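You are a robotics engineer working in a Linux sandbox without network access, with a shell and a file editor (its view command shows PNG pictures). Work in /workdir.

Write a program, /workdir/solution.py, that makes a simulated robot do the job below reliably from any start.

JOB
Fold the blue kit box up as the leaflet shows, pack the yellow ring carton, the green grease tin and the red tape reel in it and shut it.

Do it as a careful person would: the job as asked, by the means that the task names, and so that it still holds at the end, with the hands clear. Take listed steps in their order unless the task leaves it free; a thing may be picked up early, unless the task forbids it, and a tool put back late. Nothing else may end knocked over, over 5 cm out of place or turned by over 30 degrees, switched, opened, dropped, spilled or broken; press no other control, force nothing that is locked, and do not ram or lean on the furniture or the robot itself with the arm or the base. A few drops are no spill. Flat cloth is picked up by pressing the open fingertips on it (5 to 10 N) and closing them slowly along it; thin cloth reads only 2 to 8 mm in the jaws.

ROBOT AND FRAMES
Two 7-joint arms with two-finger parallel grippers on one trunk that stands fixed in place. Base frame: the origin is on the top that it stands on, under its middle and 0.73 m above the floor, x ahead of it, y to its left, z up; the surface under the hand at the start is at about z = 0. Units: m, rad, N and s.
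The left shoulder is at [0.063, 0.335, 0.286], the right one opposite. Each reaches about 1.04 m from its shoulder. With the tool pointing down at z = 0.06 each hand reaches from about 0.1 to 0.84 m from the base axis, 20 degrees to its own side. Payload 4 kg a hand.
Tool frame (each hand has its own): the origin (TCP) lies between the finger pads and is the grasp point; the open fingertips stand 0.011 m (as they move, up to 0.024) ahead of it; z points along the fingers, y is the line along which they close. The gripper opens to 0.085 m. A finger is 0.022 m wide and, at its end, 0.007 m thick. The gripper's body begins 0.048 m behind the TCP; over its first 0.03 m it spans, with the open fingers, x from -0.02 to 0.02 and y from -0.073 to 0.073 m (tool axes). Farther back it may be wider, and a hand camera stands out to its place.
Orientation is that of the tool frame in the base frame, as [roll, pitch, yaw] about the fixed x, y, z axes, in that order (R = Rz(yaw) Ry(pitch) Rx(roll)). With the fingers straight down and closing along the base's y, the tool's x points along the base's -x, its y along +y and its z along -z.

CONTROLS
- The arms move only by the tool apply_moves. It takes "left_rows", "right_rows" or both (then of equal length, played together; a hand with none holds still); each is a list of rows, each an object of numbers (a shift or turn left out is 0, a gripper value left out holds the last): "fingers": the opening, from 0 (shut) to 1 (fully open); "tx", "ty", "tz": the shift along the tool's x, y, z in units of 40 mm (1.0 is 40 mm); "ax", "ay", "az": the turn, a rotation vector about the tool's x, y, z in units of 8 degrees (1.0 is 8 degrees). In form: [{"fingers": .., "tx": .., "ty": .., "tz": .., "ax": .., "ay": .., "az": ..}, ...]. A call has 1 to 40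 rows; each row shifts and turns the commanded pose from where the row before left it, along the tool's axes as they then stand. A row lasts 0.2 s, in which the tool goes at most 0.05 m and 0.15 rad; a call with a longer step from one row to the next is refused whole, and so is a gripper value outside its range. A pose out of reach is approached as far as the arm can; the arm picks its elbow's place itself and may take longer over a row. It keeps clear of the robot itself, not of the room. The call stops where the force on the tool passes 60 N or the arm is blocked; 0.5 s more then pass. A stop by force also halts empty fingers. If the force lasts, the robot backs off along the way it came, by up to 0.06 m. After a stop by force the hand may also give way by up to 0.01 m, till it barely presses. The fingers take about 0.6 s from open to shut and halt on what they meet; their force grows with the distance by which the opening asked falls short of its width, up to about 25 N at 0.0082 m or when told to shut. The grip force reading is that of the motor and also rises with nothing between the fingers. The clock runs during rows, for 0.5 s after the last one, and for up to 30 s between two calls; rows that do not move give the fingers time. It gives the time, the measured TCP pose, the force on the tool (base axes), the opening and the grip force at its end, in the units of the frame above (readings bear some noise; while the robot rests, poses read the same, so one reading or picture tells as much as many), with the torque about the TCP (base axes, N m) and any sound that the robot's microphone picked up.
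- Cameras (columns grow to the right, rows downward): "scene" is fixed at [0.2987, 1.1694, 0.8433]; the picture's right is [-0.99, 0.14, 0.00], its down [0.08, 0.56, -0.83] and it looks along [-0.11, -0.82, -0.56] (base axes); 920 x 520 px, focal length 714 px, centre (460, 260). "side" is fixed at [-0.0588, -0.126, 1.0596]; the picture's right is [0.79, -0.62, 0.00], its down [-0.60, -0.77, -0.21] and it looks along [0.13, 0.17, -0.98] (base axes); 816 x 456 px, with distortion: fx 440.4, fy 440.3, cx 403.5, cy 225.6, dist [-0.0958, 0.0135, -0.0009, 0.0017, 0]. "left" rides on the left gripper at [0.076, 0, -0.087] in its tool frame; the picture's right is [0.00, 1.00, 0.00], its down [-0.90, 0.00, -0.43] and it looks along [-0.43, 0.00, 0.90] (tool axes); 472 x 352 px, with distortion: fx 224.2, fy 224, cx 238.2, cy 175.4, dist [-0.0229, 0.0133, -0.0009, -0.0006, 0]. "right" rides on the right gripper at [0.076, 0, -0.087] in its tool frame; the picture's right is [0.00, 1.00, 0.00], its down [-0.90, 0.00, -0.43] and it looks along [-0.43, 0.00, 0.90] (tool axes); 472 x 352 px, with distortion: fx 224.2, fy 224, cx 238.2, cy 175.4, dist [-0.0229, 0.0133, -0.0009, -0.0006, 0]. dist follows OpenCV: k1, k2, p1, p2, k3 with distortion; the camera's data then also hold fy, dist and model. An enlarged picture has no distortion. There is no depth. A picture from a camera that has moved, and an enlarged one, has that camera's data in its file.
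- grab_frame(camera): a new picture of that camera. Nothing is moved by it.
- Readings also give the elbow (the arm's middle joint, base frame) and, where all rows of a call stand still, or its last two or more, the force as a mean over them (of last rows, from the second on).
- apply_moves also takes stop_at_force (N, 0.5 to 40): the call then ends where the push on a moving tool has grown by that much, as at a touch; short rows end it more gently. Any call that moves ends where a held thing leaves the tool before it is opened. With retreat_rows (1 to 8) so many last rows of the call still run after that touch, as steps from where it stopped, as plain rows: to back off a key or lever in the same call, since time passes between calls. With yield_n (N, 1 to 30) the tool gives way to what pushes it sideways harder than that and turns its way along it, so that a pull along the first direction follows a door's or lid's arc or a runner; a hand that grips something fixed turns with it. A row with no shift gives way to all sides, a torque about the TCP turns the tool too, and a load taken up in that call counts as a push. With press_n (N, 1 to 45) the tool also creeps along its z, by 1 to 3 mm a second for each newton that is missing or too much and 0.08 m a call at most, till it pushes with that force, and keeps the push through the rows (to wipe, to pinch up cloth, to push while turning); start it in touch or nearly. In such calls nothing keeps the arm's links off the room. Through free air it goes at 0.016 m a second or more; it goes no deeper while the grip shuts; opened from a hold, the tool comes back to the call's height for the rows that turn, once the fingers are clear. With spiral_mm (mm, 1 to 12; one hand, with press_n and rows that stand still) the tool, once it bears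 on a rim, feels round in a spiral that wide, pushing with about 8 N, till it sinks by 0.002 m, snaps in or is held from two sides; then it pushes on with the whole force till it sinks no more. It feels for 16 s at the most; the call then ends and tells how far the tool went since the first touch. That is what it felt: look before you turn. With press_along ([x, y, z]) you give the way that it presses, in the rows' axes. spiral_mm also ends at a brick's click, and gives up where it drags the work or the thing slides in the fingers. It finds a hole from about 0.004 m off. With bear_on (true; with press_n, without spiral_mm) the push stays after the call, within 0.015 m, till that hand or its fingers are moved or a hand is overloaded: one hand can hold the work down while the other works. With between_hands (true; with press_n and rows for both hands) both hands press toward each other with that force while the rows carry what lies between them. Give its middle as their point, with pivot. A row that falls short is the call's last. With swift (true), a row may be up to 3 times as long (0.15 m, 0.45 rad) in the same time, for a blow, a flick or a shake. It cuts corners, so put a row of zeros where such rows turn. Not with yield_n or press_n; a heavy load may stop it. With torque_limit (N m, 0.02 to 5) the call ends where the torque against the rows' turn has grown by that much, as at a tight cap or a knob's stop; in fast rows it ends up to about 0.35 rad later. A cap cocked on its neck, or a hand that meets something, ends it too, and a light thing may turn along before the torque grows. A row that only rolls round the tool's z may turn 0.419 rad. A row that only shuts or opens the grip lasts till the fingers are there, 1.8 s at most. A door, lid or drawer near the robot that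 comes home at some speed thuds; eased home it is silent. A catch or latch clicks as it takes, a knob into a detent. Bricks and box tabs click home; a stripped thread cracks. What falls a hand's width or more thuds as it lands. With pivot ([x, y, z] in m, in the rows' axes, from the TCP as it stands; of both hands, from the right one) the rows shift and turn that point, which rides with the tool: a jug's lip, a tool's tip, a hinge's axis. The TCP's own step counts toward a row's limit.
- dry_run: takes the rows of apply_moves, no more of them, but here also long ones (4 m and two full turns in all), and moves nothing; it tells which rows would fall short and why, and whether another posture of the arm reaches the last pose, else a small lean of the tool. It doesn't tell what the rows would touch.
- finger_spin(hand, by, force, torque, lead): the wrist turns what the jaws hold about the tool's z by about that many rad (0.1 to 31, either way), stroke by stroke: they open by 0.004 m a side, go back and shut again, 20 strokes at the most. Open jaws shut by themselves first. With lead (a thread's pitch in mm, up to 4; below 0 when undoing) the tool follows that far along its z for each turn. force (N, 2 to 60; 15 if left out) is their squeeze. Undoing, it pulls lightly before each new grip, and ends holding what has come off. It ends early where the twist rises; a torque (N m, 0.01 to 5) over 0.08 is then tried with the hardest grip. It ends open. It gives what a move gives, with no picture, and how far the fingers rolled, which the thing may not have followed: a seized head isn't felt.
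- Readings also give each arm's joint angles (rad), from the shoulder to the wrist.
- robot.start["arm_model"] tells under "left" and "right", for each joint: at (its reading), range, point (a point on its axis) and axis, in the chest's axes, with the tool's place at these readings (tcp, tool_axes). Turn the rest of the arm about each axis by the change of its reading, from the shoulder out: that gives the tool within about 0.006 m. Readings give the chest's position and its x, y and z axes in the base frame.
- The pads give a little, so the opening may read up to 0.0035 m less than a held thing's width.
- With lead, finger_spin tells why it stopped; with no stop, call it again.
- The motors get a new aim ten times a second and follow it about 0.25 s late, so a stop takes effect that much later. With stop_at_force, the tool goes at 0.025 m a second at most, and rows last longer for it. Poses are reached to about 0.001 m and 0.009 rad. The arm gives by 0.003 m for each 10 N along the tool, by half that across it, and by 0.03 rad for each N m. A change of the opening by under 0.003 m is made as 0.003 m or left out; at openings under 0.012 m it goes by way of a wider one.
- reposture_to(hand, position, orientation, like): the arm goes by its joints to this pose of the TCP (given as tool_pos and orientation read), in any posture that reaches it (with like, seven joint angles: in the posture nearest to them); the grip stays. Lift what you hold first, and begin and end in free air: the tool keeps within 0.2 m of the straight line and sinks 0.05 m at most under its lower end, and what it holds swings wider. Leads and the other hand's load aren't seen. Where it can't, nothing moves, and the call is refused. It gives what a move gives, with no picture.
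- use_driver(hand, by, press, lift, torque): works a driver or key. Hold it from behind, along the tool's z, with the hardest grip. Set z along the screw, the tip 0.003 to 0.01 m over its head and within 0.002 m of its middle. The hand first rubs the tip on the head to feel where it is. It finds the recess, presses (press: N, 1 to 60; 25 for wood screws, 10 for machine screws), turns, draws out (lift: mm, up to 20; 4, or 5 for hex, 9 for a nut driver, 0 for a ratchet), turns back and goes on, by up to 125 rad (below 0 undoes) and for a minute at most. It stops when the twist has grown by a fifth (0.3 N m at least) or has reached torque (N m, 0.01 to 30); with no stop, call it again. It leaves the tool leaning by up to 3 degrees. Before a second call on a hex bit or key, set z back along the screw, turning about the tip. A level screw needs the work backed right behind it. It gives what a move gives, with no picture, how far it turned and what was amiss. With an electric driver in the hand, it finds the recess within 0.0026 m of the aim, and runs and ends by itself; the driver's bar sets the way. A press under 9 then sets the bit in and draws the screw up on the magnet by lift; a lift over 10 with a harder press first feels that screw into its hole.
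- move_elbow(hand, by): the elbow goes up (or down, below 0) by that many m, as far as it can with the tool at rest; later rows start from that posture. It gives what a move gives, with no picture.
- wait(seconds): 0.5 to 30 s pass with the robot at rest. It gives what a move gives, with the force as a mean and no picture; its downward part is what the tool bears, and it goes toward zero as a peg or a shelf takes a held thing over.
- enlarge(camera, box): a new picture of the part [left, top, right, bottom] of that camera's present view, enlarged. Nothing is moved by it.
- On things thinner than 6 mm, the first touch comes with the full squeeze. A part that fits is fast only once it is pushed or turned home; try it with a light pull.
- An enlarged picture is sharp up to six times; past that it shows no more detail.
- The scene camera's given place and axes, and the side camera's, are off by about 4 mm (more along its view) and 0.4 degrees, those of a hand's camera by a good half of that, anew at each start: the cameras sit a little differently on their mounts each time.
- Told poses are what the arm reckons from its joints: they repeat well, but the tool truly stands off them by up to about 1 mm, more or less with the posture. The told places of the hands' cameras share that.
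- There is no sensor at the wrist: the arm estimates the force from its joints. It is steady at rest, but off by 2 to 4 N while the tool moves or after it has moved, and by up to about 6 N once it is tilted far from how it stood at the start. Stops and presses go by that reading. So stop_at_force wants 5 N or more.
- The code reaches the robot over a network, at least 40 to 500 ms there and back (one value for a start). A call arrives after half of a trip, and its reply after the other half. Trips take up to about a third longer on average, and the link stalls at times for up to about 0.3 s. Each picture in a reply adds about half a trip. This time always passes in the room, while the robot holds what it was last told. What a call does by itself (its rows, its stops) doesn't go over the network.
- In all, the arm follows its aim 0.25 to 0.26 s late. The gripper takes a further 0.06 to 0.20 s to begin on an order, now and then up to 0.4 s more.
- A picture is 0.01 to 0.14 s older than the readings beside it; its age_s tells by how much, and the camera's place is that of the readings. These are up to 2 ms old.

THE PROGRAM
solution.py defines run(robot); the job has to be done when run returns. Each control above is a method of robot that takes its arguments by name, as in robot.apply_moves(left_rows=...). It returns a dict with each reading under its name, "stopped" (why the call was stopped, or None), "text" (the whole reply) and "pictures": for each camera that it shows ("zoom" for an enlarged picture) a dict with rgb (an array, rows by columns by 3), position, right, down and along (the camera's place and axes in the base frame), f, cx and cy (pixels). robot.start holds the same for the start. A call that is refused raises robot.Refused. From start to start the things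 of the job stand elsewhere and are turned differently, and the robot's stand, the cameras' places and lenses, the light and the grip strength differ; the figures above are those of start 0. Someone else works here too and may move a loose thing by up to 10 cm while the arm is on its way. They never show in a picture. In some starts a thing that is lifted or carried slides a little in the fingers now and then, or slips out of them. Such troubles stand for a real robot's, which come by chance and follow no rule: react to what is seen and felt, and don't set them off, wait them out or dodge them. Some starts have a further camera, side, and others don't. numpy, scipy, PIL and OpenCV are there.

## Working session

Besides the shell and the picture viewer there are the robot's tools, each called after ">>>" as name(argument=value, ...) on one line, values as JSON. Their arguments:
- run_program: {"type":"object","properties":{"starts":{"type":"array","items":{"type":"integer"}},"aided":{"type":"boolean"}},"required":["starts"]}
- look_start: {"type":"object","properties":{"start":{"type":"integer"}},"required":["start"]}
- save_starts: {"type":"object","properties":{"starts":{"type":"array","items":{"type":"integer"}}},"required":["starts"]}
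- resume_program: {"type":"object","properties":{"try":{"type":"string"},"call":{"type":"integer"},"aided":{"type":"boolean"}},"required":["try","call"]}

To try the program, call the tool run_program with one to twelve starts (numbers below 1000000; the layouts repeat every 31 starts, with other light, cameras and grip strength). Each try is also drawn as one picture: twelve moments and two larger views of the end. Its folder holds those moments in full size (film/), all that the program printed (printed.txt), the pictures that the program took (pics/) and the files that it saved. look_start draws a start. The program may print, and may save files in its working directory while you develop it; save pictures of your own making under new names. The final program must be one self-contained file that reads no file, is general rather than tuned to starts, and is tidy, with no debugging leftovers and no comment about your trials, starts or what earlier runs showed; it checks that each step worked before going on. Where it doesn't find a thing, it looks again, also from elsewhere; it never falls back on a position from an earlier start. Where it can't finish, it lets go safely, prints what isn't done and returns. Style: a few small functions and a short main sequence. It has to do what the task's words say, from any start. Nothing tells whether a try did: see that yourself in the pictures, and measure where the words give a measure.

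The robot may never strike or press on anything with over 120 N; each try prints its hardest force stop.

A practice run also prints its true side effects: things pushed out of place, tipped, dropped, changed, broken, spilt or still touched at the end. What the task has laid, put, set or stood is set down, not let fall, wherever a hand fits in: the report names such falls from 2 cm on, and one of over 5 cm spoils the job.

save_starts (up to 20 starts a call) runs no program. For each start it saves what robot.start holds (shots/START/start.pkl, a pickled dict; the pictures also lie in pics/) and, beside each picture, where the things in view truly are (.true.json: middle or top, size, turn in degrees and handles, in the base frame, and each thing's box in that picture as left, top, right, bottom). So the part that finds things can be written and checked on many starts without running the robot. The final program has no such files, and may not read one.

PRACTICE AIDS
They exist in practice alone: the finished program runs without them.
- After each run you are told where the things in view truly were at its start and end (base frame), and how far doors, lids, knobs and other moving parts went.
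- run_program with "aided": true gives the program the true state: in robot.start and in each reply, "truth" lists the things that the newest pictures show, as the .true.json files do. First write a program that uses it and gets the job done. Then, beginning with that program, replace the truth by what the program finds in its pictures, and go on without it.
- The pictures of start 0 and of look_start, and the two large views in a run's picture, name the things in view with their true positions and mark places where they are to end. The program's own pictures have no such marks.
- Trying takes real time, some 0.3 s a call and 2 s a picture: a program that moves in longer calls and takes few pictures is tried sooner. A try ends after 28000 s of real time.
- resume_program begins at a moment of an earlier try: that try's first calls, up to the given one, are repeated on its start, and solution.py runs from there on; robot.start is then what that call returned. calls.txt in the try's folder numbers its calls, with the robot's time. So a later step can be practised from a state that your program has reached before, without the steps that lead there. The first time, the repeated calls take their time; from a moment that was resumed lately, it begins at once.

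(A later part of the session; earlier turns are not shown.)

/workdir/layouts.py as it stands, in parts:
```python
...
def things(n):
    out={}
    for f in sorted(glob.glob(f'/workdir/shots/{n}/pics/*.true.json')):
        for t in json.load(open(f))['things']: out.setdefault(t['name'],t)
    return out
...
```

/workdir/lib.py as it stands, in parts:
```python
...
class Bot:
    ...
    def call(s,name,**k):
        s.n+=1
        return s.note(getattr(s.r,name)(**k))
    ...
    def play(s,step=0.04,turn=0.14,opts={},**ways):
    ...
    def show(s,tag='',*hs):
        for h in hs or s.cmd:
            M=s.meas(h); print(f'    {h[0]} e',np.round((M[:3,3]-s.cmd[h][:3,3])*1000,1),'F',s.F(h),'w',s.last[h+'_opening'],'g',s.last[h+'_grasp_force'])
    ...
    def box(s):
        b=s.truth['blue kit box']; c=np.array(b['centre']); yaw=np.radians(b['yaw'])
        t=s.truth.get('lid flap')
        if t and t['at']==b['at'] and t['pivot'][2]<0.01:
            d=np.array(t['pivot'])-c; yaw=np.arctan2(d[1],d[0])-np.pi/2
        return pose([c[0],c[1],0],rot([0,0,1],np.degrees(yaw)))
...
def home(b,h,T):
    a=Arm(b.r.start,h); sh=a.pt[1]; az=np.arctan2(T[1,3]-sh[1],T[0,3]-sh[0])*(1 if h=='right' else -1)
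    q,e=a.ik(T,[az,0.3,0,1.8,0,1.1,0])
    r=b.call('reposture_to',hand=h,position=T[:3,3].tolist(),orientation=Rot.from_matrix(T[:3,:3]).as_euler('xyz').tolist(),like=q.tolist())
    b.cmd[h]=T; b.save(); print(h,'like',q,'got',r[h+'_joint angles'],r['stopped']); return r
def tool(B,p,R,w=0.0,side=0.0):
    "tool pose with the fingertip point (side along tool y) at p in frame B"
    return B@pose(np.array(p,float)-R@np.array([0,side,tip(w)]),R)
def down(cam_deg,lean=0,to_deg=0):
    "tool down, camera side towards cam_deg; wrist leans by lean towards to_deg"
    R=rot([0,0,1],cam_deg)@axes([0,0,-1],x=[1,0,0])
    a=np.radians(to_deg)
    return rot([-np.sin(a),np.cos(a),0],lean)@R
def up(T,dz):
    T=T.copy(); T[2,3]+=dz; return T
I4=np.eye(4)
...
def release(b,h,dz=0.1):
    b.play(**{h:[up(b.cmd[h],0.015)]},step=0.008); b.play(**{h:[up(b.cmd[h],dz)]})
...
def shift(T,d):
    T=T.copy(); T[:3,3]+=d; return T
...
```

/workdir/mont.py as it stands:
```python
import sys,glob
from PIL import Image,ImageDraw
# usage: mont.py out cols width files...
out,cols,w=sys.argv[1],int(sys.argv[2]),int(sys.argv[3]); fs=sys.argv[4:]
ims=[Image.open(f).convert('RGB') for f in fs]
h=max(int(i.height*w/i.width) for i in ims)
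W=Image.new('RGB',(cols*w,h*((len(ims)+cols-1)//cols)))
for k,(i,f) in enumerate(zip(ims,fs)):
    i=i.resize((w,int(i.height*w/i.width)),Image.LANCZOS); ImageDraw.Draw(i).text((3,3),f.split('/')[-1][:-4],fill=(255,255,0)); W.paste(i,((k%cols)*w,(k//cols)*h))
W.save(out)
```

>>> resume_program(try="049_start8", call=228, aided=true)

```text
start 8: the program ran to its end; ended at 462 s after 29 calls; force stops 0; side effects: none; picture: runs/050_start8/film.png
truly, at the start (base frame, m): blue kit box middle [0.214, 0.049, 0.002], turned -172.0 degrees; yellow ring carton middle [0.186, 0.325, 0.009], turned 36.0 degrees; blue kit box inside top [0.214, 0.047, 0.003], turned -172.0 degrees; green grease tin middle [0.176, -0.363, 0.009], turned 133.0 degrees; red tape reel middle [0.038, -0.222, 0.009], turned 64.0 degrees; leaflet middle [0.511, -0.101, 0.133], turned -90.0 degrees; blue kit box left lid wing middle [0.332, -0.137, 0.002], turned to 0.0 degrees (shut 90.0, open 0.0); blue kit box lid flap middle [0.253, -0.237, 0.002], turned to 0.0 degrees (shut 90.0, open 0.0); blue kit box lid middle [0.241, -0.147, 0.002], turned to 0.0 degrees (shut 90.0, open 0.0); blue kit box left front ear middle [0.3, 0.164, 0.002], turned to 0.0 degrees (shut 90.0, open 0.0); blue kit box left side middle [0.314, 0.063, 0.002], turned to 0.0 degrees (shut 90.0, open 0.0); blue kit box left back ear middle [0.327, -0.037, 0.002], turned to 0.0 degrees (shut 90.0, open 0.0); blue kit box front wall middle [0.2, 0.149, 0.002], turned to -0.0 degrees (shut 90.0, open 0.0); blue kit box wall top middle [0.197, 0.172, 0.002], turned to 0.0 degrees (shut 90.0, open 0.0); blue kit box inner wall middle [0.194, 0.194, 0.002], turned to 0.0 degrees (shut 90.0,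 open 0.0); blue kit box right lid wing middle [0.15, -0.162, 0.002], turned to 0.0 degrees (shut 90.0, open 0.0)
truly, at the end (base frame, m): blue kit box middle [0.26, 0.183, 0.002], turned -176.0 degrees; yellow ring carton middle [0.186, 0.325, 0.009], turned 36.0 degrees; blue kit box inside top [0.26, 0.182, 0.003], turned -176.0 degrees; green grease tin middle [0.176, -0.363, 0.009], turned 133.0 degrees; red tape reel middle [0.038, -0.222, 0.009], turned 64.0 degrees; blue kit box back wall middle [0.265, 0.101, 0.021], turned to 86.9 degrees (shut 90.0, open 0.0); blue kit box left back ear middle [0.324, 0.109, 0.021], turned to 89.7 degrees (shut 90.0, open 0.0); blue kit box right back ear middle [0.206, 0.101, 0.021], turned to 89.6 degrees (shut 90.0, open 0.0); blue kit box wall top middle [0.254, 0.262, 0.041], turned to 80.3 degrees (shut 90.0, open 0.0); blue kit box lid middle [0.26, 0.176, 0.04], turned to 93.5 degrees (shut 90.0, open 0.0); blue kit box lid flap middle [0.255, 0.253, 0.024], turned to 85.8 degrees (shut 90.0, open 0.0); blue kit box inner wall middle [0.255, 0.258, 0.022], turned to 98.5 degrees (shut 90.0, open 0.0); blue kit box left lid wing middle [0.338, 0.184, 0.025], turned to 87.0 degrees (shut 90.0, open 0.0); blue kit box right lid wing middle [0.182, 0.173, 0.025], turned to 87.0 degrees (shut 90.0, open 0.0); blue kit box left side middle [0.341, 0.189, 0.021], turned to 89.0 degrees (shut 90.0, open 0.0); blue kit box right side middle [0.178, 0.178, 0.021], turned to 89.0 degrees (shut 90.0, open 0.0)
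truly, parts that move: blue kit box left lid wing turns from 90 (shut) to 0 (open) degrees: 0 at the start, 0 to 87 on the way, 87 at the end; blue kit box lid flap turns from 90 (shut) to 0 (open) degrees: 0 at the start, 0 to 93.5 on the way, 85.8 at the end; blue kit box lid turns from 90 (shut) to 0 (open) degrees: 0 at the start, -0.3 to 93.5 on the way, 93.5 at the end; blue kit box left front ear turns from 90 (shut) to 0 (open) degrees: 0 at the start, 0 to 0 on the way, 0 at the end; blue kit box left side turns from 90 (shut) to 0 (open) degrees: 0 at the start, 0 to 89 on the way, 89 at the end; blue kit box left back ear turns from 90 (shut) to 0 (open) degrees: 0 at the start, 0 to 90.1 on the way, 89.7 at the end; blue kit box front wall turns from 90 (shut) to 0 (open) degrees: -0 at the start, -0 to -0 on the way, -0 at the end; blue kit box wall top turns from 90 (shut) to 0 (open) degrees: 0 at the start, 0 to 80.3 on the way, 80.3 at the end
cmd restored (371.0, (0.2603, 0.2757, 0.062), (0.2612, 0.1801, 0.146)) (371.0, (0.26, 0.2755, 0.062), (0.261, 0.1805, 0.1461))
[4] left wt=80 iw=99 lf=51 l=48 rlw=86 llw=85 ls=88 rs=88 bw=91 rbe=90 lbe=90 ([0.261, 0.183, 0.002], -176.0, 0)
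    r e [ 0.4 -0.4  1. ] F [ 0.2 -1.7  0.7] w 0.0 g 14.7
    l e [0.1 0.9 1.8] F [-0.3 -1.5  1.3] w 0.0 g 20.8
[7] over l=59 ([0.26, 0.191, 0.002], -176.0, 0)
    r e [-0.4 -0.1  1.1] F [ 0.5 -1.5  1.3] w 0.0 g 15.0
    l e [-0.3  1.3  1.6] F [ 0.1 -0.2  1. ] w 0.0 g 19.5
[9] take lf=57 l=66 ([0.26, 0.182, 0.002], -176.0, 0)
    r e [-0.4 -0.2  0.9] F [ 0.2 -1.1  0.8] w 0.0 g 19.4
    l e [-0.7  0.5  1.9] F [-0.1 -2.2  0. ] w 0.0 g 20.0
[12] behind  
    r e [ 0.1 -0.1  0.9] F [ 0.4 -0.2  0.3] w 0.0 g 15.2
    l e [-0.5  0.5  2. ] F [-0.5 -1.9  0.2] w 0.0 g 20.3
[14] tuck lf=89 l=78 bw=85 rbe=89 lbe=89 ([0.261, 0.182, 0.002], -176.0, 0)
    r e [ 0.1 -1.7  0.6] F [ 0.4 -2.7  0.4] w 0.0 g 14.9
    l e [0.3 1.3 1.4] F [-0.5  0.7  3.5] w 0.0 g 15.3
[16] in l=84 llw=86 ([0.261, 0.183, 0.002], -176.0, 0)
    r e [ 0.2 -0.8  0.7] F [ 0.3 -1.9  0.5] w 0.0 g 15.4
    l e [-0.   1.3  1.5] F [ 0.2 -0.2  1.2] w 0.0 g 15.0
[18] off  ([0.26, 0.184, 0.002], -176.0, 0)
    r e [ 0.1 -0.4  0.7] F [ 0.2  0.2 -0.1] w 0.0 g 20.3
    l e [-0.   0.8  1.9] F [-1.8 -2.5 -0.1] w 0.0 g 20.2
[21] shut lf=86 l=93 bw=87 ([0.26, 0.183, 0.002], -176.0, 0)
    r e [ 0.1 -0.4  0.7] F [ 0.2  0.2 -0.1] w 0.0 g 20.0
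    l e [-0.3  0.1  2. ] F [-0.4 -1.5  3. ] w 0.0 g 20.2
False
[23] up  
    r e [ 0.1 -0.4  0.6] F [0.2 0.4 0.1] w 0.0 g 20.3
    l e [-0.6  0.3  1.5] F [ 0.5 -0.6 -1.1] w 0.0 g 20.8
[25] free  
    r e [-0.3 -0.4  0.8] F [ 1.9 -1.2 -0.8] w 0.0 g 19.8
    l e [-0.9  0.1  2. ] F [-1.9 -0.5  0.5] w 0.0 g 20.4
[27] 30s  
    r e [-0.1 -0.3  0.3] F [ 1.4 -1.3 -0.3] w 0.0 g 20.1
    l e [-0.7  0.1  1.9] F [-2.  -0.6  0.3] w 0.0 g 20.0
[29] 60s  
    r e [-0.1 -0.3  0.3] F [ 1.6 -1.3 -0.2] w 0.0 g 20.3
    l e [-0.7  0.1  1.9] F [-1.8 -0.5  0.5] w 0.0 g 20.4
```

```bash
cd /workdir; ls runs/050_start8/pics; python3 mont.py v/m.png 4 420 $(ls runs/050_start8/pics/*zoom.png | tail -12)
```

```text
283_zoom.json
283_zoom.png
286_zoom.json
286_zoom.png
289_zoom.json
289_zoom.png
291_zoom.json
291_zoom.png
295_zoom.json
295_zoom.png
297_zoom.json
297_zoom.png
299_zoom.json
299_zoom.png
301_zoom.json
301_zoom.png
304_zoom.json
304_zoom.png
306_zoom.json
306_zoom.png
308_zoom.json
308_zoom.png
311_zoom.json
311_zoom.png
314_zoom.json
314_zoom.png
```

View /workdir/runs/050_start8/film.png

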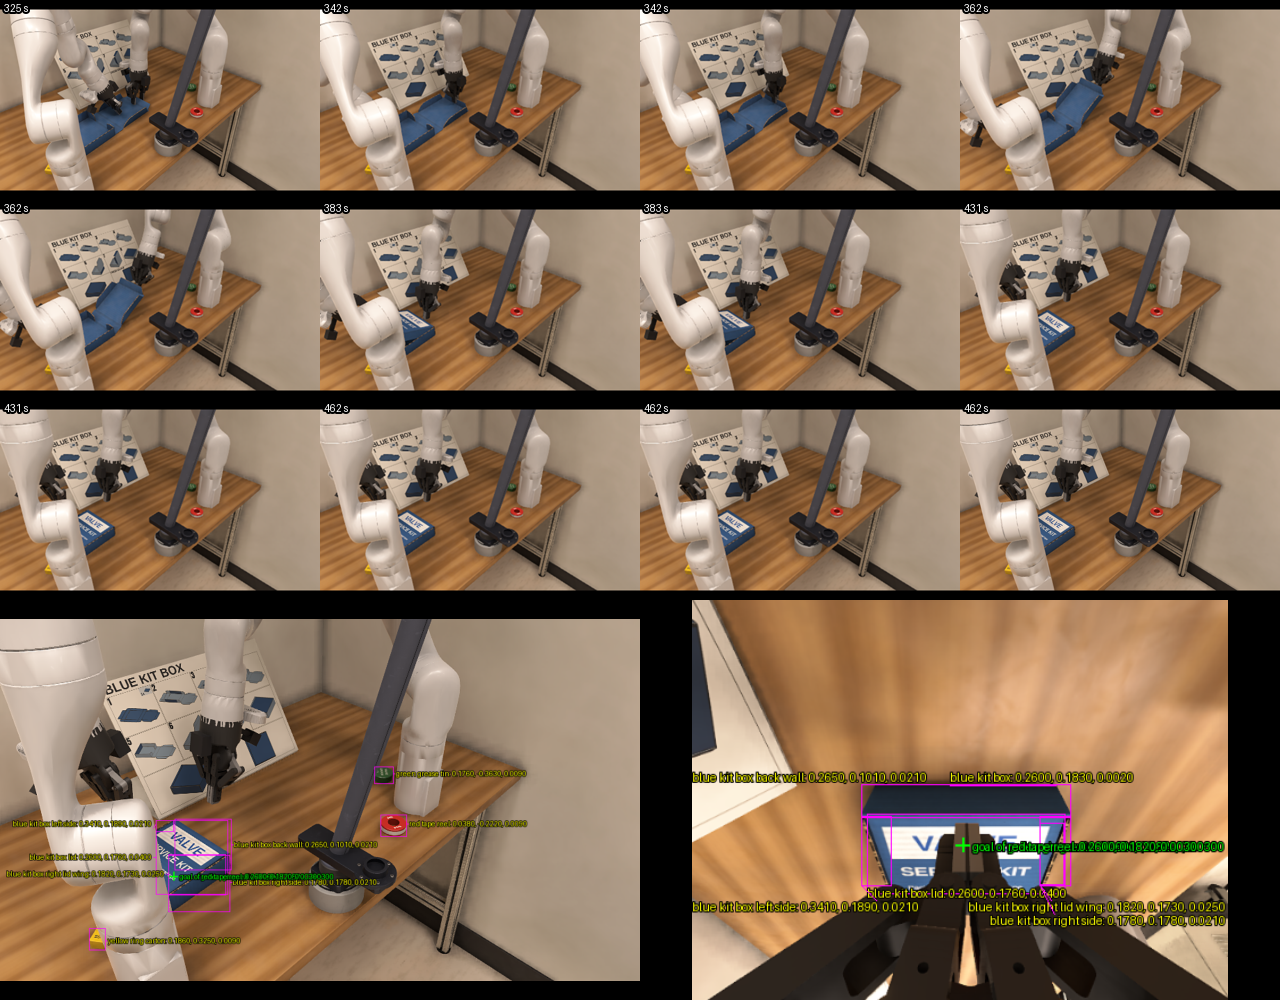

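```bash
cd /workdir; cat topview.py; python3 - <<'EOF'
import pickle,numpy as np
for n in range(31):
    s=pickle.load(open(f'shots/{n}/start.pkl','rb'))
    print(n,{k:(np.round(v['position'],2).tolist(),v['rgb'].shape[1],round(v['f'])) for k,v in s['pictures'].items() if k in('scene','side')}, np.round(s['left_tool_pos'],2),np.round(s['right_tool_pos'],2))
print(s.keys()); print(s['pictures']['side'].keys())
EOF
```

```text
import pickle,numpy as np,cv2,json,glob
from PIL import Image
def project(cam,P):
    d=np.asarray(P,float)-np.asarray(cam['position'])
    z=d@np.asarray(cam['along']); x=d@np.asarray(cam['right'])/z; y=d@np.asarray(cam['down'])/z
    if 'dist' in cam:
        k1,k2,p1,p2,k3=cam['dist']; r2=x*x+y*y; k=1+r2*(k1+r2*(k2+r2*k3))
        x,y=x*k+2*p1*x*y+p2*(r2+2*x*x), y*k+p1*(r2+2*y*y)+2*p2*x*y
    return cam['f']*x+cam['cx'], cam.get('fy',cam['f'])*y+cam['cy'], z
def top(cam,x0=-0.3,x1=0.8,y0=-0.85,y1=0.85,res=0.003,z=0.0):
    xs=np.arange(x1,x0,-res); ys=np.arange(y1,y0,-res)
    X,Y=np.meshgrid(xs,ys,indexing='ij')
    u,v,d=project(cam,np.stack([X,Y,np.full_like(X,z)],-1))
    u[d<0]=-9
    return cv2.remap(cam['rgb'],u.astype(np.float32),v.astype(np.float32),cv2.INTER_LINEAR)
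if __name__=='__main__':
  for g in (0,16):
    ims=[]
    for s in range(g,min(g+16,31)):
        st=pickle.load(open(f'shots/{s}/start.pkl','rb'))
        im=top(st['pictures']['side'],res=0.0035).copy()
        px=lambda x,y:(int((0.85-y)/0.0035),int((0.8-x)/0.0035))
        for p in [(0.06,0.33),(0.06,-0.33),(0,0)]: cv2.circle(im,px(*p),13,(255,0,255),1)
        T={}
        for f in glob.glob(f'shots/{s}/pics/*.true.json'):
            for t in json.load(open(f))['things']: T[t['name']]=t
        if 'leaflet' in T:
            t=T['leaflet']; a=np.radians(t['yaw']); R=np.array([[np.cos(a),-np.sin(a)],[np.sin(a),np.cos(a)]])
            pts=[px(*(np.array(t['centre'][:2])+R@np.array([i*0.21,j*0.0965]))) for i,j in [(1,1),(1,-1),(-1,-1),(-1,1)]]
            cv2.polylines(im,[np.array(pts)],True,(255,0,0),1)
        cv2.putText(im,str(s),(5,25),0,0.8,(255,255,0),2)
        ims.append(im)
    while len(ims)<16: ims.append(np.zeros_like(ims[0]))
    Image.fromarray(np.vstack([np.hstack(ims[i:i+4]) for i in range(0,16,4)])).save(f'v/top_{g}.png')
0 {'scene': ([0.3, 1.17, 0.84], 920, 714), 'side': ([-0.06, -0.13, 1.06], 816, 440)} [0.46 0.45 0.34] [ 0.38 -0.02  0.34]
1 {'scene': ([-0.82, 0.14, 1.31], 920, 714), 'side': ([0.21, -0.1, 1.02], 816, 503)} [ 0.37 -0.04  0.34] [ 0.36 -0.51  0.33]
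2 {'scene': ([-0.51, 0.48, 0.89], 920, 714), 'side': ([-0.04, -0.31, 1.41], 816, 578)} [ 0.37 -0.05  0.23] [ 0.47 -0.62  0.25]
3 {'scene': ([-0.73, -0.08, 0.9], 920, 714), 'side': ([0.43, -0.04, 1.05], 816, 499)} [ 0.54 -0.05  0.29] [ 0.44 -0.52  0.33]
4 {'scene': ([0.23, 0.82, 0.63], 920, 525), 'side': ([-0.07, -0.12, 1.05], 816, 370)} [0.47 0.27 0.25] [ 0.45 -0.11  0.27]
5 {'scene': ([0.21, -0.9, 0.85], 920, 586), 'side': ([0.3, -0.06, 1.01], 816, 469)} [ 0.37 -0.04  0.27] [ 0.41 -0.55  0.3 ]
6 {'scene': ([0.32, 0.89, 0.77], 920, 637), 'side': ([-0.12, 0.04, 1.1], 816, 578)} [0.46 0.55 0.29] [ 0.38 -0.03  0.28]
7 {'scene': ([-0.84, -0.06, 1.34], 920, 714), 'side': ([0.6, -0.44, 1.04], 816, 456)} [ 0.38 -0.01  0.24] [ 0.42 -0.62  0.31]
8 {'scene': ([-0.42, 0.49, 0.66], 920, 714), 'side': ([-0.07, -0.05, 1.04], 816, 376)} [0.43 0.16 0.33] [ 0.45 -0.3   0.23]
9 {'scene': ([-0.82, -0.21, 1.41], 920, 714), 'side': ([0.27, -0.31, 1.08], 816, 415)} [ 0.37 -0.05  0.27] [ 0.38 -0.55  0.34]
10 {'scene': ([0.69, 0.57, 0.88], 920, 667), 'side': ([0.34, 0.05, 1.1], 816, 376)} [0.44 0.61 0.3 ] [0.38 0.02 0.28]
11 {'scene': ([0.22, 1.11, 1.04], 920, 708), 'side': ([-0.06, 0.07, 1.07], 816, 516)} [0.37 0.51 0.32] [0.38 0.01 0.28]
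12 {'scene': ([-0.1, 0.16, 0.81], 920, 559), 'side': ([-0.78, 0.26, 0.44], 816, 578)} [ 0.45 -0.08  0.26] [ 0.45 -0.6   0.25]
13 {'scene': ([-0.5, 0.7, 1.44], 920, 714), 'side': ([-0.26, -0.18, 1.43], 816, 578)} [ 0.54 -0.04  0.3 ] [ 0.5  -0.53  0.26]
14 {'scene': ([-0.35, 0.74, 0.87], 920, 714), 'side': ([-0.06, 0.02, 1.05], 816, 352)} [ 0.54 -0.09  0.3 ] [ 0.39 -0.48  0.32]
15 {'scene': ([-0.2, -0.34, 0.91], 920, 447), 'side': ([-0.06, 0.24, 1.03], 816, 528)} [0.42 0.34 0.34] [ 0.45 -0.08  0.31]
16 {'scene': ([-0.26, -0.05, 0.81], 920, 583), 'side': ([0.57, -0.18, 1.39], 816, 578)} [ 0.45 -0.08  0.3 ] [ 0.42 -0.44  0.28]
17 {'scene': ([-0.36, -0.27, 0.85], 920, 545), 'side': ([0.03, 0.12, 1.12], 816, 470)} [0.46 0.57 0.31] [0.37 0.05 0.3 ]
18 {'scene': ([-0.0, 0.2, 0.8], 920, 553), 'side': ([-1.31, 0.25, 1.5], 816, 578)} [ 0.37 -0.05  0.33] [ 0.32 -0.49  0.24]
19 {'scene': ([-0.48, 1.09, 1.08], 920, 714), 'side': ([-0.19, -0.29, 1.44], 816, 578)} [ 0.37 -0.04  0.33] [ 0.48 -0.62  0.26]
20 {'scene': ([0.86, -0.41, 0.91], 920, 512), 'side': ([-0.89, -0.33, 0.64], 816, 578)} [ 0.38 -0.02  0.26] [ 0.41 -0.63  0.3 ]
21 {'scene': ([0.43, 0.56, 0.74], 920, 714), 'side': ([-0.03, 0.21, 1.04], 816, 351)} [ 0.37 -0.05  0.27] [ 0.4 -0.5  0.3]
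22 {'scene': ([0.19, -1.02, 0.79], 920, 710), 'side': ([0.5, -0.14, 0.99], 816, 578)} [ 0.37 -0.04  0.26] [ 0.44 -0.61  0.32]
23 {'scene': ([0.78, -0.42, 0.89], 920, 543), 'side': ([-0.84, -0.27, 1.47], 816, 578)} [ 0.37 -0.07  0.34] [ 0.45 -0.46  0.29]
24 {'scene': ([-0.3, 0.86, 0.96], 920, 692), 'side': ([-0.08, -0.14, 1.16], 816, 489)} [ 0.54 -0.    0.32] [ 0.49 -0.52  0.33]
25 {'scene': ([-0.14, -0.39, 0.82], 920, 537), 'side': ([0.07, 0.2, 1.36], 816, 578)} [0.49 0.32 0.33] [ 0.37 -0.05  0.32]
26 {'scene': ([-0.12, -0.8, 0.78], 920, 572), 'side': ([0.4, -0.14, 1.1], 816, 494)} [ 0.54 -0.08  0.31] [ 0.52 -0.54  0.23]
27 {'scene': ([-0.41, 0.46, 0.6], 920, 629), 'side': ([-0.22, 0.23, 1.31], 816, 514)} [0.44 0.13 0.26] [ 0.41 -0.35  0.32]
28 {'scene': ([0.3, 0.83, 0.7], 920, 714), 'side': ([-0.03, -0.04, 1.09], 816, 405)} [0.53 0.39 0.25] [ 0.37 -0.03  0.33]
29 {'scene': ([0.43, 0.86, 0.78], 920, 638), 'side': ([-0.38, 1.39, 1.25], 816, 578)} [0.45 0.56 0.25] [0.37 0.06 0.33]
30 {'scene': ([-0.1, -0.33, 0.87], 920, 455), 'side': ([-0.33, 0.24, 1.33], 816, 578)} [0.35 0.55 0.34] [0.37 0.04 0.31]
dict_keys(['stopped', 'text', 'time', 'left_tool_pos', 'left_orientation', 'left_ft_force', 'left_wrist_torque', 'left_opening', 'left_grasp_force', 'left_joint angles', 'left_elbow', 'right_tool_pos', 'right_orientation', 'right_ft_force', 'right_wrist_torque', 'right_opening', 'right_grasp_force', 'right_joint angles', 'right_elbow', 'chest position', 'chest axes', 'pictures', 'arm_model'])
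dict_keys(['position', 'right', 'down', 'along', 'f', 'cx', 'cy', 'fy', 'dist', 'model', 'age_s', 'rgb'])
```

View /workdir/v/top_0.png

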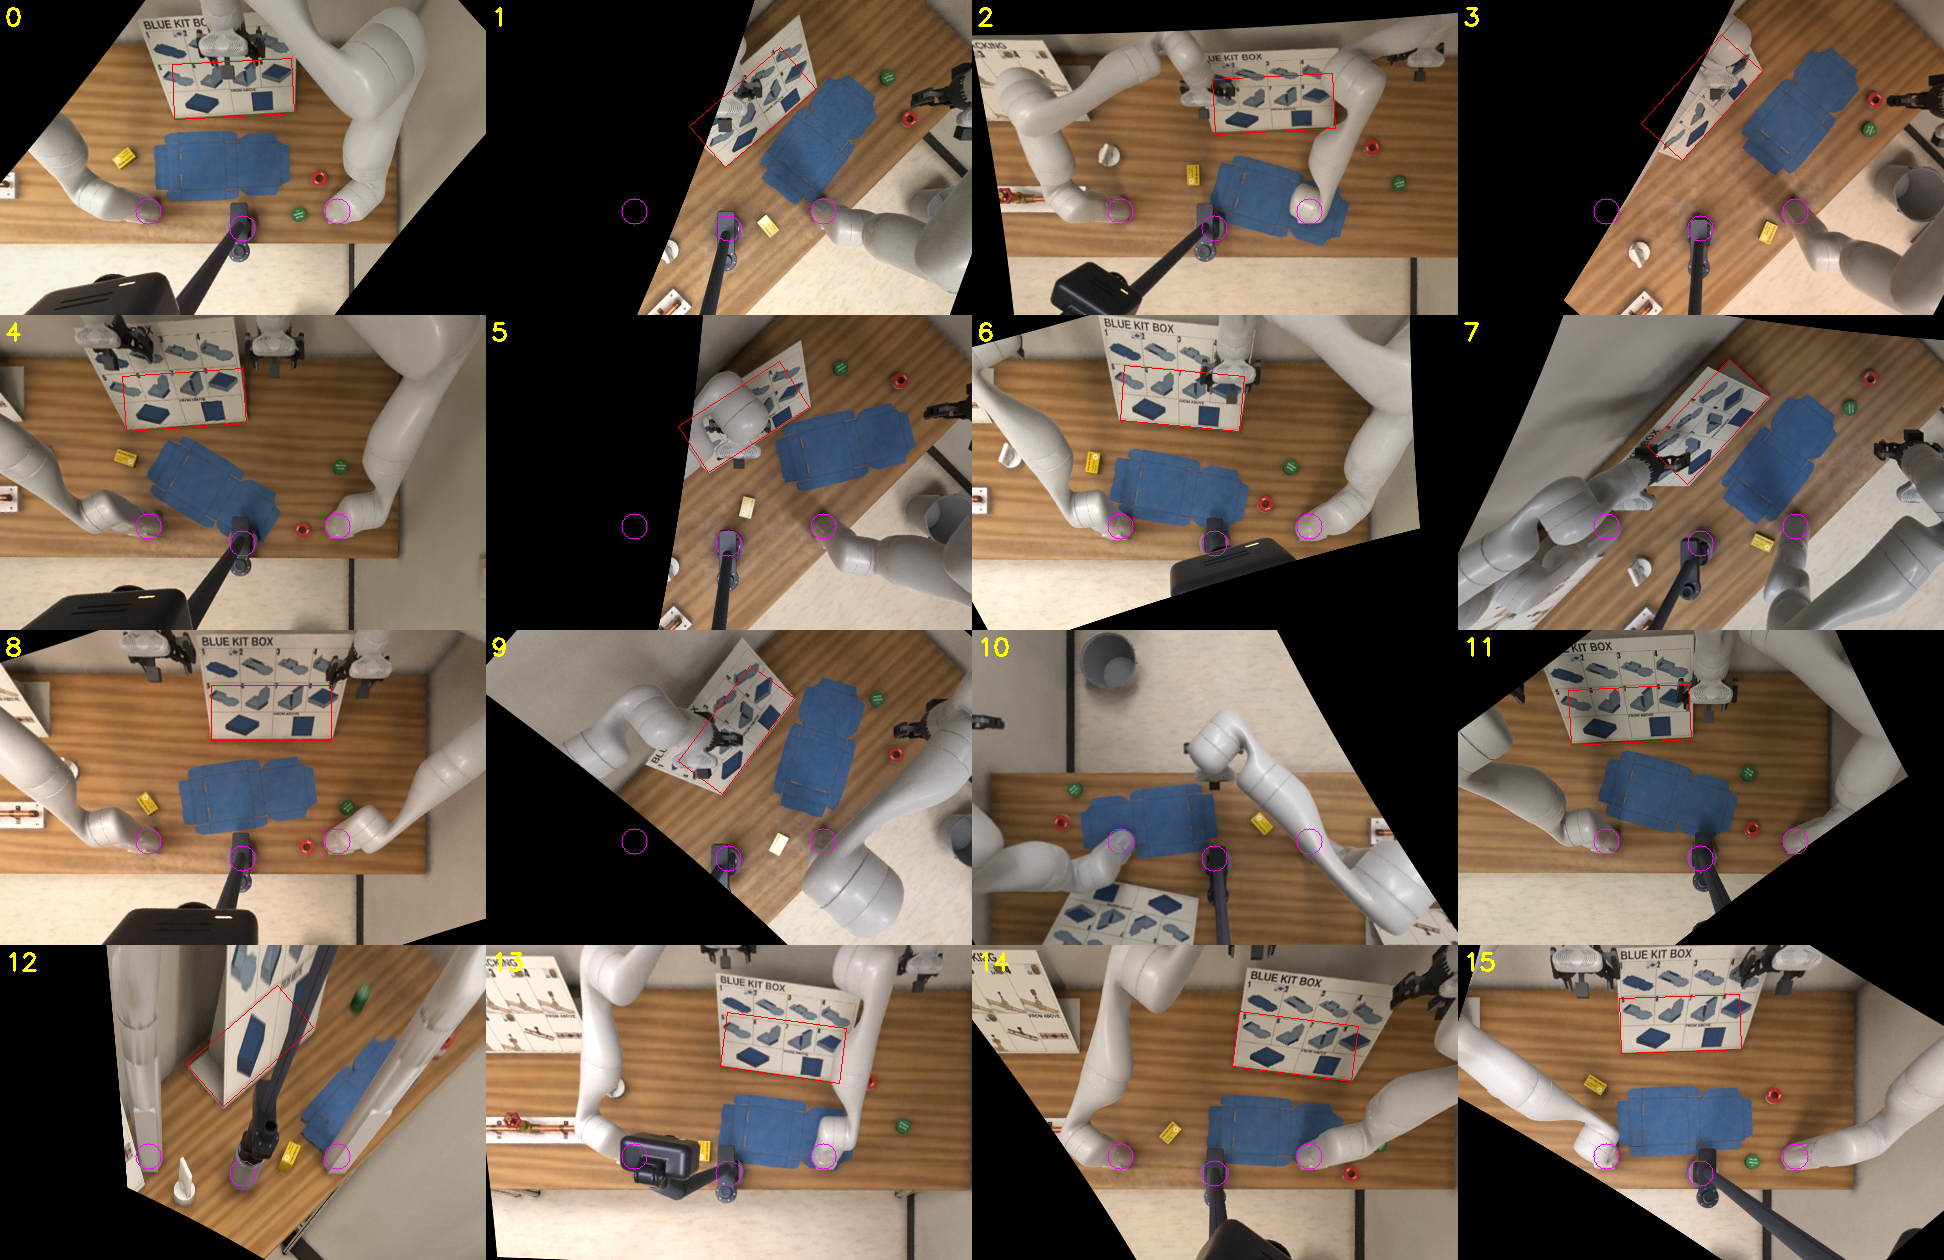

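View /workdir/v/top_16.png

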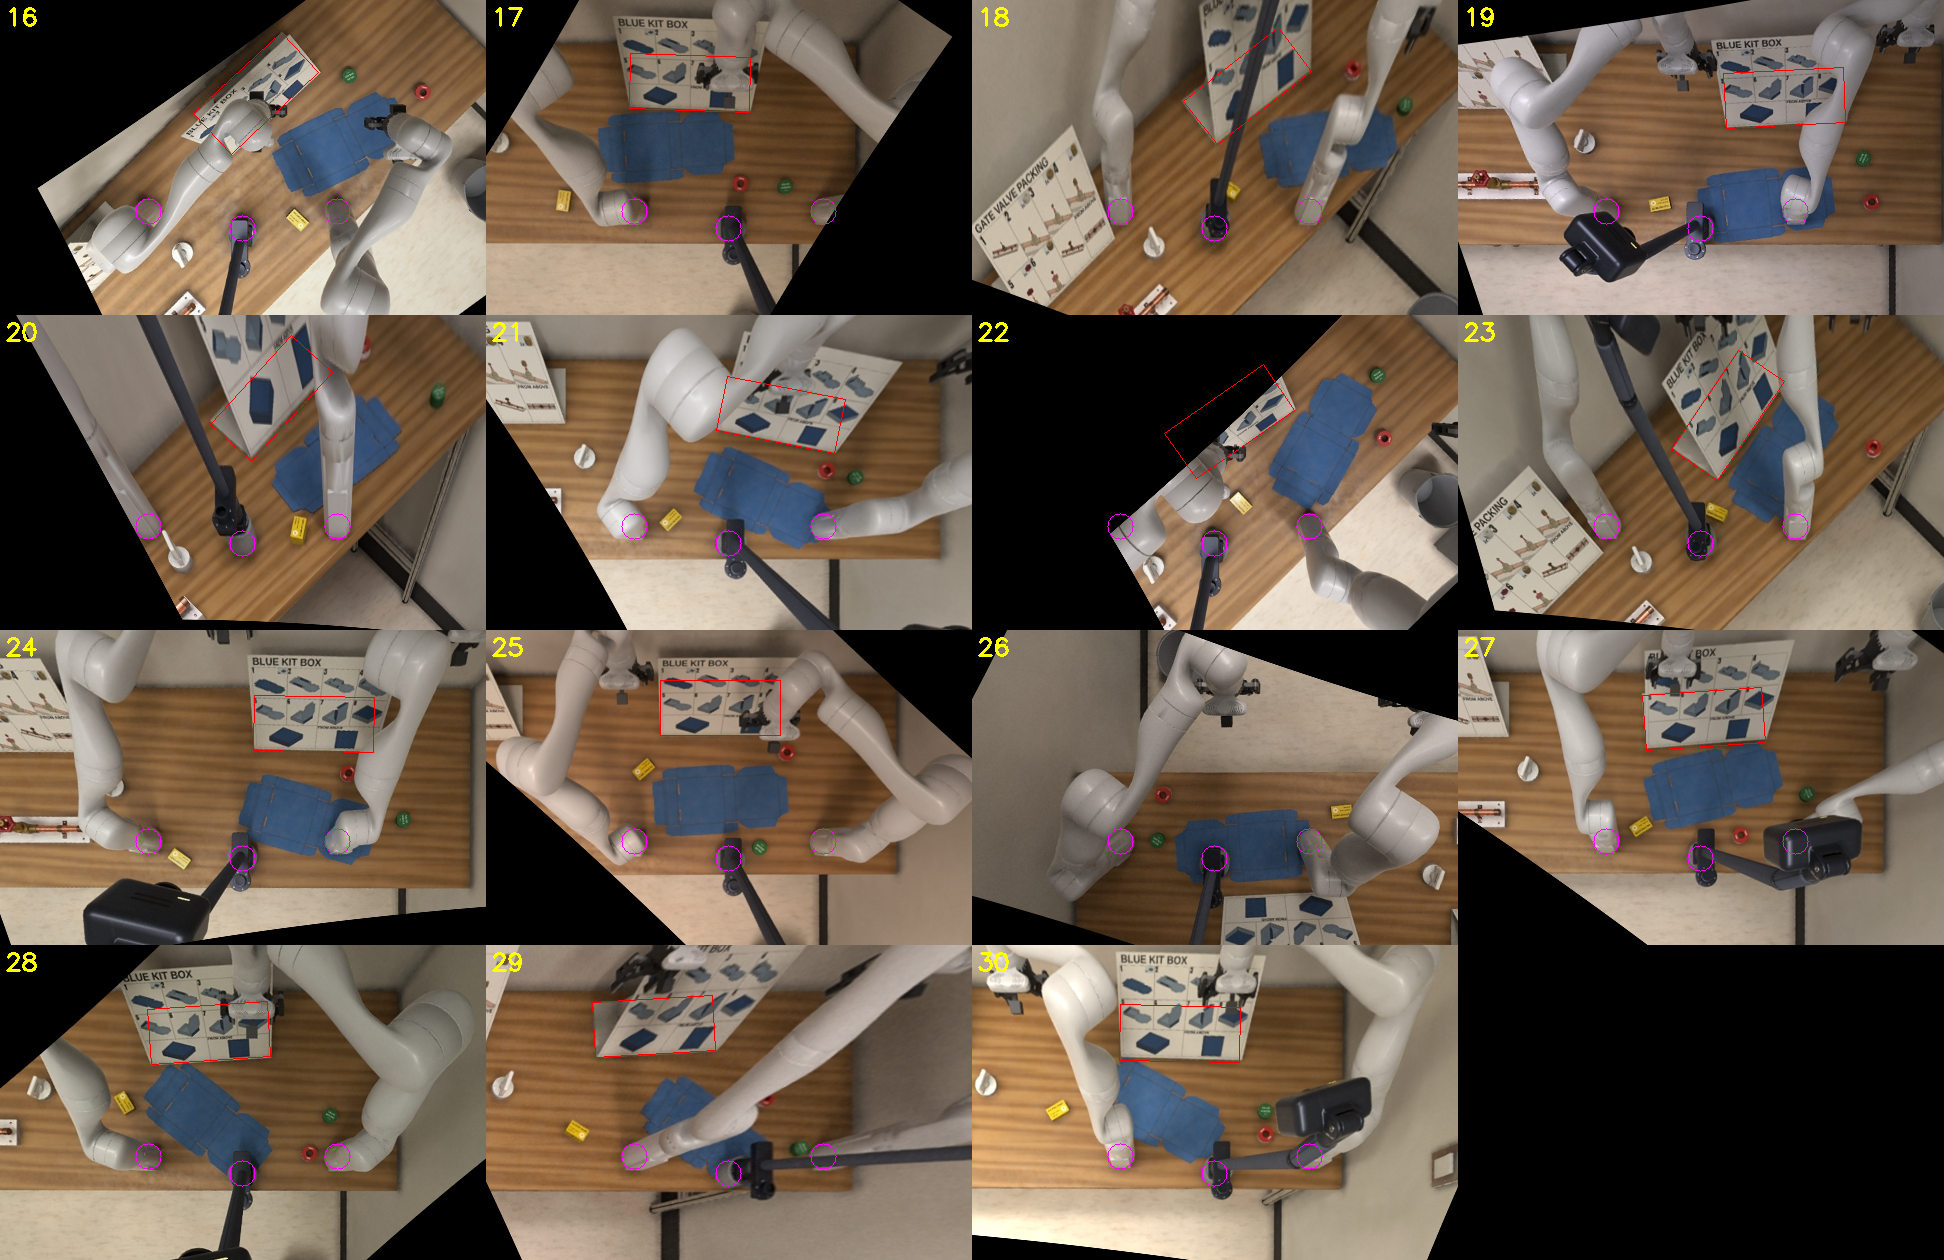

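```bash
cd /workdir; cat > exp/e32.py <<'EOF'
def run(robot):
    global START
    START=robot.start
    b=Bot(robot); B=b.box(); c=B[:3,3]; print('box',c,b.truth['blue kit box']['yaw'])
    h='left'
    p=(B@[0,-0.04,0,1])[:3] if abs(b.truth['blue kit box']['yaw'])>90 else (B@[0.04,0.0,0,1])[:3]+[0.03,0,0]
    R=down(0,12,10)
    b.play(left=[up(b.cmd['left'],0.03)])
    home(b,h,tool(I4,[0.3,0.0,0.3],R))
    def see(t):
        b.call('grab_frame',camera='left'); x=b.truth['blue kit box']; print(t,x['centre'],x['yaw'],x['tilt'],b.cmd[h][:2,3]); b.show(t,h)
    b.play(left=[(tool(I4,[p[0],p[1],0.15],R),0.0)])
    b.play(left=[tool(I4,[p[0],p[1],0.015],R)]); b.play(left=[tool(I4,[p[0],p[1],0.002],R)],step=0.005); see('press')
    for d,st in (((0.03,0,0),0.005),((0.1,0,0),0.015),((-0.13,0,0),0.015),((0.13,0,0),0.03)):
        b.play(left=[shift(b.cmd[h],np.array(d))],step=st); see(d)
    b.play(left=[up(b.cmd[h],-0.004)],step=0.004)
    for d,st in (((0,0.06,0),0.015),((0,-0.06,0),0.015)):
        b.play(left=[shift(b.cmd[h],np.array(d))],step=st); see(d)
    release(b,h); see('end')
EOF
./mk exp/e32.py; python3 -c "
from layouts import *
for n in (14,26): print(things(n)['blue kit box']['centre'],things(n)['blue kit box']['yaw'])"
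```

```text
[0.15, -0.143, 0.002] 176.0
[0.05, -0.165, 0.002] 5.0
```

>>> run_program(starts=[14,26], aided=true)

```text
start 14: the program ran to its end; ended at 29 s after 22 calls; force stops 0; side effects: none; picture: runs/051_start14/film.png
truly, at the start (base frame, m): blue kit box middle [0.15, -0.143, 0.002], turned 176.0 degrees; yellow ring carton middle [0.14, 0.153, 0.009], turned -41.0 degrees; blue kit box inside top [0.15, -0.144, 0.003], turned 176.0 degrees; green grease tin middle [0.098, -0.57, 0.009], turned 134.0 degrees; red tape reel middle [-0.002, -0.47, 0.009], turned -51.0 degrees; leaflet middle [0.445, -0.283, 0.133], turned -97.0 degrees; blue kit box left lid wing middle [0.229, -0.348, 0.002], turned to 0.0 degrees (shut 90.0, open 0.0); blue kit box left front ear middle [0.257, -0.047, 0.002], turned to 0.0 degrees (shut 90.0, open 0.0); blue kit box lid flap middle [0.132, -0.431, 0.002], turned to 0.0 degrees (shut 90.0, open 0.0); blue kit box left back ear middle [0.244, -0.249, 0.002], turned to 0.0 degrees (shut 90.0, open 0.0); blue kit box left side middle [0.251, -0.149, 0.002], turned to 0.0 degrees (shut 90.0, open 0.0); blue kit box lid middle [0.138, -0.339, 0.002], turned to 0.0 degrees (shut 90.0, open 0.0)
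truly, at the end (base frame, m): blue kit box middle [0.222, -0.141, 0.002], turned 168.0 degrees; yellow ring carton middle [0.14, 0.153, 0.009], turned -41.0 degrees; blue kit box inside top [0.222, -0.143, 0.003], turned 168.0 degrees; green grease tin middle [0.098, -0.57, 0.009], turned 134.0 degrees; red tape reel middle [-0.002, -0.47, 0.009], turned -51.0 degrees; blue kit box left front ear middle [0.342, -0.062, 0.002], turned to 0.0 degrees (shut 90.0, open 0.0); blue kit box left side middle [0.321, -0.162, 0.002], turned to 0.4 degrees (shut 90.0, open 0.0); blue kit box front wall middle [0.243, -0.042, 0.002], turned to 0.1 degrees (shut 90.0, open 0.0); blue kit box wall top middle [0.248, -0.02, 0.002], turned to -0.0 degrees (shut 90.0, open 0.0); blue kit box inner wall middle [0.253, 0.002, 0.002], turned to -0.0 degrees (shut 90.0, open 0.0); blue kit box left back ear middle [0.3, -0.26, 0.002], turned to 0.1 degrees (shut 90.0, open 0.0); blue kit box back wall middle [0.201, -0.24, 0.002], turned to 0.0 degrees (shut 90.0, open 0.0); blue kit box right front ear middle [0.145, -0.02, 0.002], turned to 0.1 degrees (shut 90.0, open 0.0); blue kit box right side middle [0.123, -0.12, 0.002], turned to 0.4 degrees (shut 90.0, open 0.0); leaflet middle [0.445, -0.283, 0.133], turned -97.0 degrees; blue kit box right back ear middle [0.103, -0.219, 0.002], turned to 0.4 degrees (shut 90.0, open 0.0)
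truly, parts that move: blue kit box left lid wing turns from 90 (shut) to 0 (open) degrees: 0 at the start, 0 to 0 on the way, 0 at the end; blue kit box left front ear turns from 90 (shut) to 0 (open) degrees: 0 at the start, 0 to 0 on the way, 0 at the end; blue kit box lid flap turns from 90 (shut) to 0 (open) degrees: 0 at the start, 0 to 0 on the way, 0 at the end; blue kit box left back ear turns from 90 (shut) to 0 (open) degrees: 0 at the start, 0 to 0.1 on the way, 0.1 at the end; blue kit box left side turns from 90 (shut) to 0 (open) degrees: 0 at the start, 0 to 0.4 on the way, 0.4 at the end; blue kit box lid turns from 90 (shut) to 0 (open) degrees: 0 at the start, 0 to 0 on the way, 0 at the end; blue kit box inner wall turns from 90 (shut) to 0 (open) degrees: 0 at the start, 0 to 0 on the way, -0 at the end; blue kit box wall top turns from 90 (shut) to 0 (open) degrees: 0 at the start, 0 to 0 on the way, -0 at the end
box [ 0.15  -0.143  0.   ] 176.0
left like [ 0.798   0.3243  0.0004  1.4331 -0.1736  1.5044 -0.7772] got [0.805, 0.319, 0.01, 1.438, -0.176, 1.501, -0.771] None
press [0.15, -0.143, 0.002] 176.0 0 [ 0.1574 -0.1022]
    l e [ 0.1 -0.5  2.8] F [-1.6  1.9  5.4] w 0.0 g 12.1
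(0.03, 0, 0) [0.166, -0.143, 0.002] 175.0 0 [ 0.1874 -0.1022]
    l e [-1.8 -1.2  2.7] F [-3.4 -0.2  5.1] w 0.0 g 12.0
(0.1, 0, 0) [0.226, -0.139, 0.002] 168.0 0 [ 0.2874 -0.1022]
    l e [-0.9 -1.   3.1] F [-2.  -0.3  3.8] w 0.0 g 11.8
(-0.13, 0, 0) [0.148, -0.145, 0.002] 177.0 0 [ 0.1574 -0.1022]
    l e [ 1.7 -0.9  2.7] F [ 2.8 -0.7  4.8] w 0.0 g 12.2
(0.13, 0, 0) [0.221, -0.141, 0.002] 168.0 0 [ 0.2874 -0.1022]
    l e [-2.3 -0.9  2.7] F [-3.8 -0.6  7. ] w 0.0 g 12.2
(0, 0.06, 0) [0.224, -0.11, 0.002] 170.0 0 [ 0.2874 -0.0422]
    l e [ 0.8 -6.5  6.4] F [-1.1 -6.8 12.8] w 0.0 g 12.2
(0, -0.06, 0) [0.223, -0.14, 0.002] 168.0 0 [ 0.2874 -0.1022]
    l e [1.3 1.4 6.3] F [-0.2  6.  16.1] w 0.0 g 11.4
end [0.222, -0.141, 0.002] 168.0 0 [ 0.2874 -0.1022]
    l e [-0.4  0.4 -0.3] F [ 0.5 -0.2 -2.2] w 0.0 g 17.3

start 26: the program ran to its end; ended at 32 s after 22 calls; force stops 0; side effects: none; picture: runs/051_start26/film.png
truly, at the start (base frame, m): blue kit box middle [0.05, -0.165, 0.002], turned 5.0 degrees; yellow ring carton middle [0.174, -0.435, 0.009], turned 96.0 degrees; blue kit box inside top [0.05, -0.163, 0.003], turned 5.0 degrees; green grease tin middle [0.072, 0.201, 0.009], turned 55.0 degrees; red tape reel middle [0.229, 0.181, 0.009], turned 151.0 degrees
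truly, at the end (base frame, m): blue kit box middle [0.089, -0.169, 0.002], turned 7.0 degrees; yellow ring carton middle [0.174, -0.435, 0.009], turned 96.0 degrees; blue kit box inside top [0.089, -0.168, 0.003], turned 7.0 degrees; green grease tin middle [0.072, 0.201, 0.009], turned 55.0 degrees; red tape reel middle [0.229, 0.181, 0.009], turned 151.0 degrees; blue kit box right side middle [0.19, -0.157, 0.002], turned to -0.1 degrees (shut 90.0, open 0.0); blue kit box right front ear middle [0.202, -0.259, 0.002], turned to 0.2 degrees (shut 90.0, open 0.0); blue kit box right back ear middle [0.177, -0.057, 0.002], turned to 0.6 degrees (shut 90.0, open 0.0); blue kit box front wall middle [0.102, -0.27, 0.002], turned to 0.0 degrees (shut 90.0, open 0.0); blue kit box wall top middle [0.105, -0.293, 0.002], turned to 0.0 degrees (shut 90.0, open 0.0); blue kit box back wall middle [0.077, -0.069, 0.002], turned to -0.0 degrees (shut 90.0, open 0.0); blue kit box inner wall middle [0.107, -0.315, 0.002], turned to -0.0 degrees (shut 90.0, open 0.0); blue kit box right lid wing middle [0.156, 0.04, 0.002], turned to 0.1 degrees (shut 90.0, open 0.0); blue kit box lid middle [0.065, 0.026, 0.002], turned to -0.0 degrees (shut 90.0, open 0.0); blue kit box left side middle [-0.011, -0.182, 0.002], turned to 0.0 degrees (shut 90.0, open 0.0); blue kit box left front ear middle [0.002, -0.284, 0.002], turned to 0.1 degrees (shut 90.0, open 0.0)
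truly, parts that move: blue kit box right back ear turns from 90 (shut) to 0 (open) degrees: 0 at the start, 0 to 0.6 on the way, 0.6 at the end; blue kit box right lid wing turns from 90 (shut) to 0 (open) degrees: 0 at the start, 0 to 0.1 on the way, 0.1 at the end; blue kit box right side turns from 90 (shut) to 0 (open) degrees: 0 at the start, -0.1 to 0 on the way, -0.1 at the end; blue kit box back wall turns from 90 (shut) to 0 (open) degrees: -0 at the start, -0 to -0 on the way, -0 at the end; blue kit box lid turns from 90 (shut) to 0 (open) degrees: 0 at the start, 0 to 0 on the way, -0 at the end; blue kit box right front ear turns from 90 (shut) to 0 (open) degrees: 0 at the start, 0 to 0.2 on the way, 0.2 at the end; blue kit box lid flap turns from 90 (shut) to 0 (open) degrees: 0 at the start, 0 to 0 on the way, 0 at the end; blue kit box front wall turns from 90 (shut) to 0 (open) degrees: -0 at the start, -0 to 0.1 on the way, 0 at the end
box [ 0.05  -0.165  0.   ] 5.0
left like [ 0.7979  0.324   0.0004  1.433  -0.1731  1.5053 -0.7763] got [0.798, 0.323, -0.002, 1.436, -0.173, 1.501, -0.778] None
press [0.05, -0.165, 0.002] 5.0 0 [ 0.1248 -0.1606]
    l e [ 0.4 -0.1  2.7] F [2.1 2.7 7.8] w 0.0 g 11.3
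(0.03, 0, 0) [0.07, -0.168, 0.002] 7.0 0 [ 0.1548 -0.1606]
    l e [-1.2 -0.9  2.7] F [-3.3  1.8  5.5] w 0.0 g 11.1
(0.1, 0, 0) [0.127, -0.171, 0.002] 9.0 0 [ 0.2548 -0.1606]
    l e [ 0.4 -0.3 -0. ] F [0.3 1.5 4. ] w 0.0 g 16.7
(-0.13, 0, 0) [0.041, -0.166, 0.002] 5.0 0 [ 0.1248 -0.1606]
    l e [ 1.6 -0.9  2.7] F [4.8 1.8 7.9] w 0.0 g 10.9
(0.13, 0, 0) [0.089, -0.169, 0.002] 7.0 0 [ 0.2548 -0.1606]
    l e [-1.   0.1 -0.1] F [-0.9  0.7  6.1] w 0.0 g 17.3
(0, 0.06, 0) [0.089, -0.169, 0.002] 7.0 0 [ 0.2548 -0.1006]
    l e [ 1.4 -3.6  4. ] F [ 2.7 -4.8  8.7] w 0.0 g 16.7
(0, -0.06, 0) [0.089, -0.169, 0.002] 7.0 0 [ 0.2548 -0.1606]
    l e [2.2 2.2 3.9] F [ 1.1  8.4 10.3] w 0.0 g 16.9
end [0.089, -0.169, 0.002] 7.0 0 [ 0.2548 -0.1606]
    l e [ 0.2  0.8 -0.6] F [ 2.2 -0.2 -0.6] w 0.0 g 16.8
```

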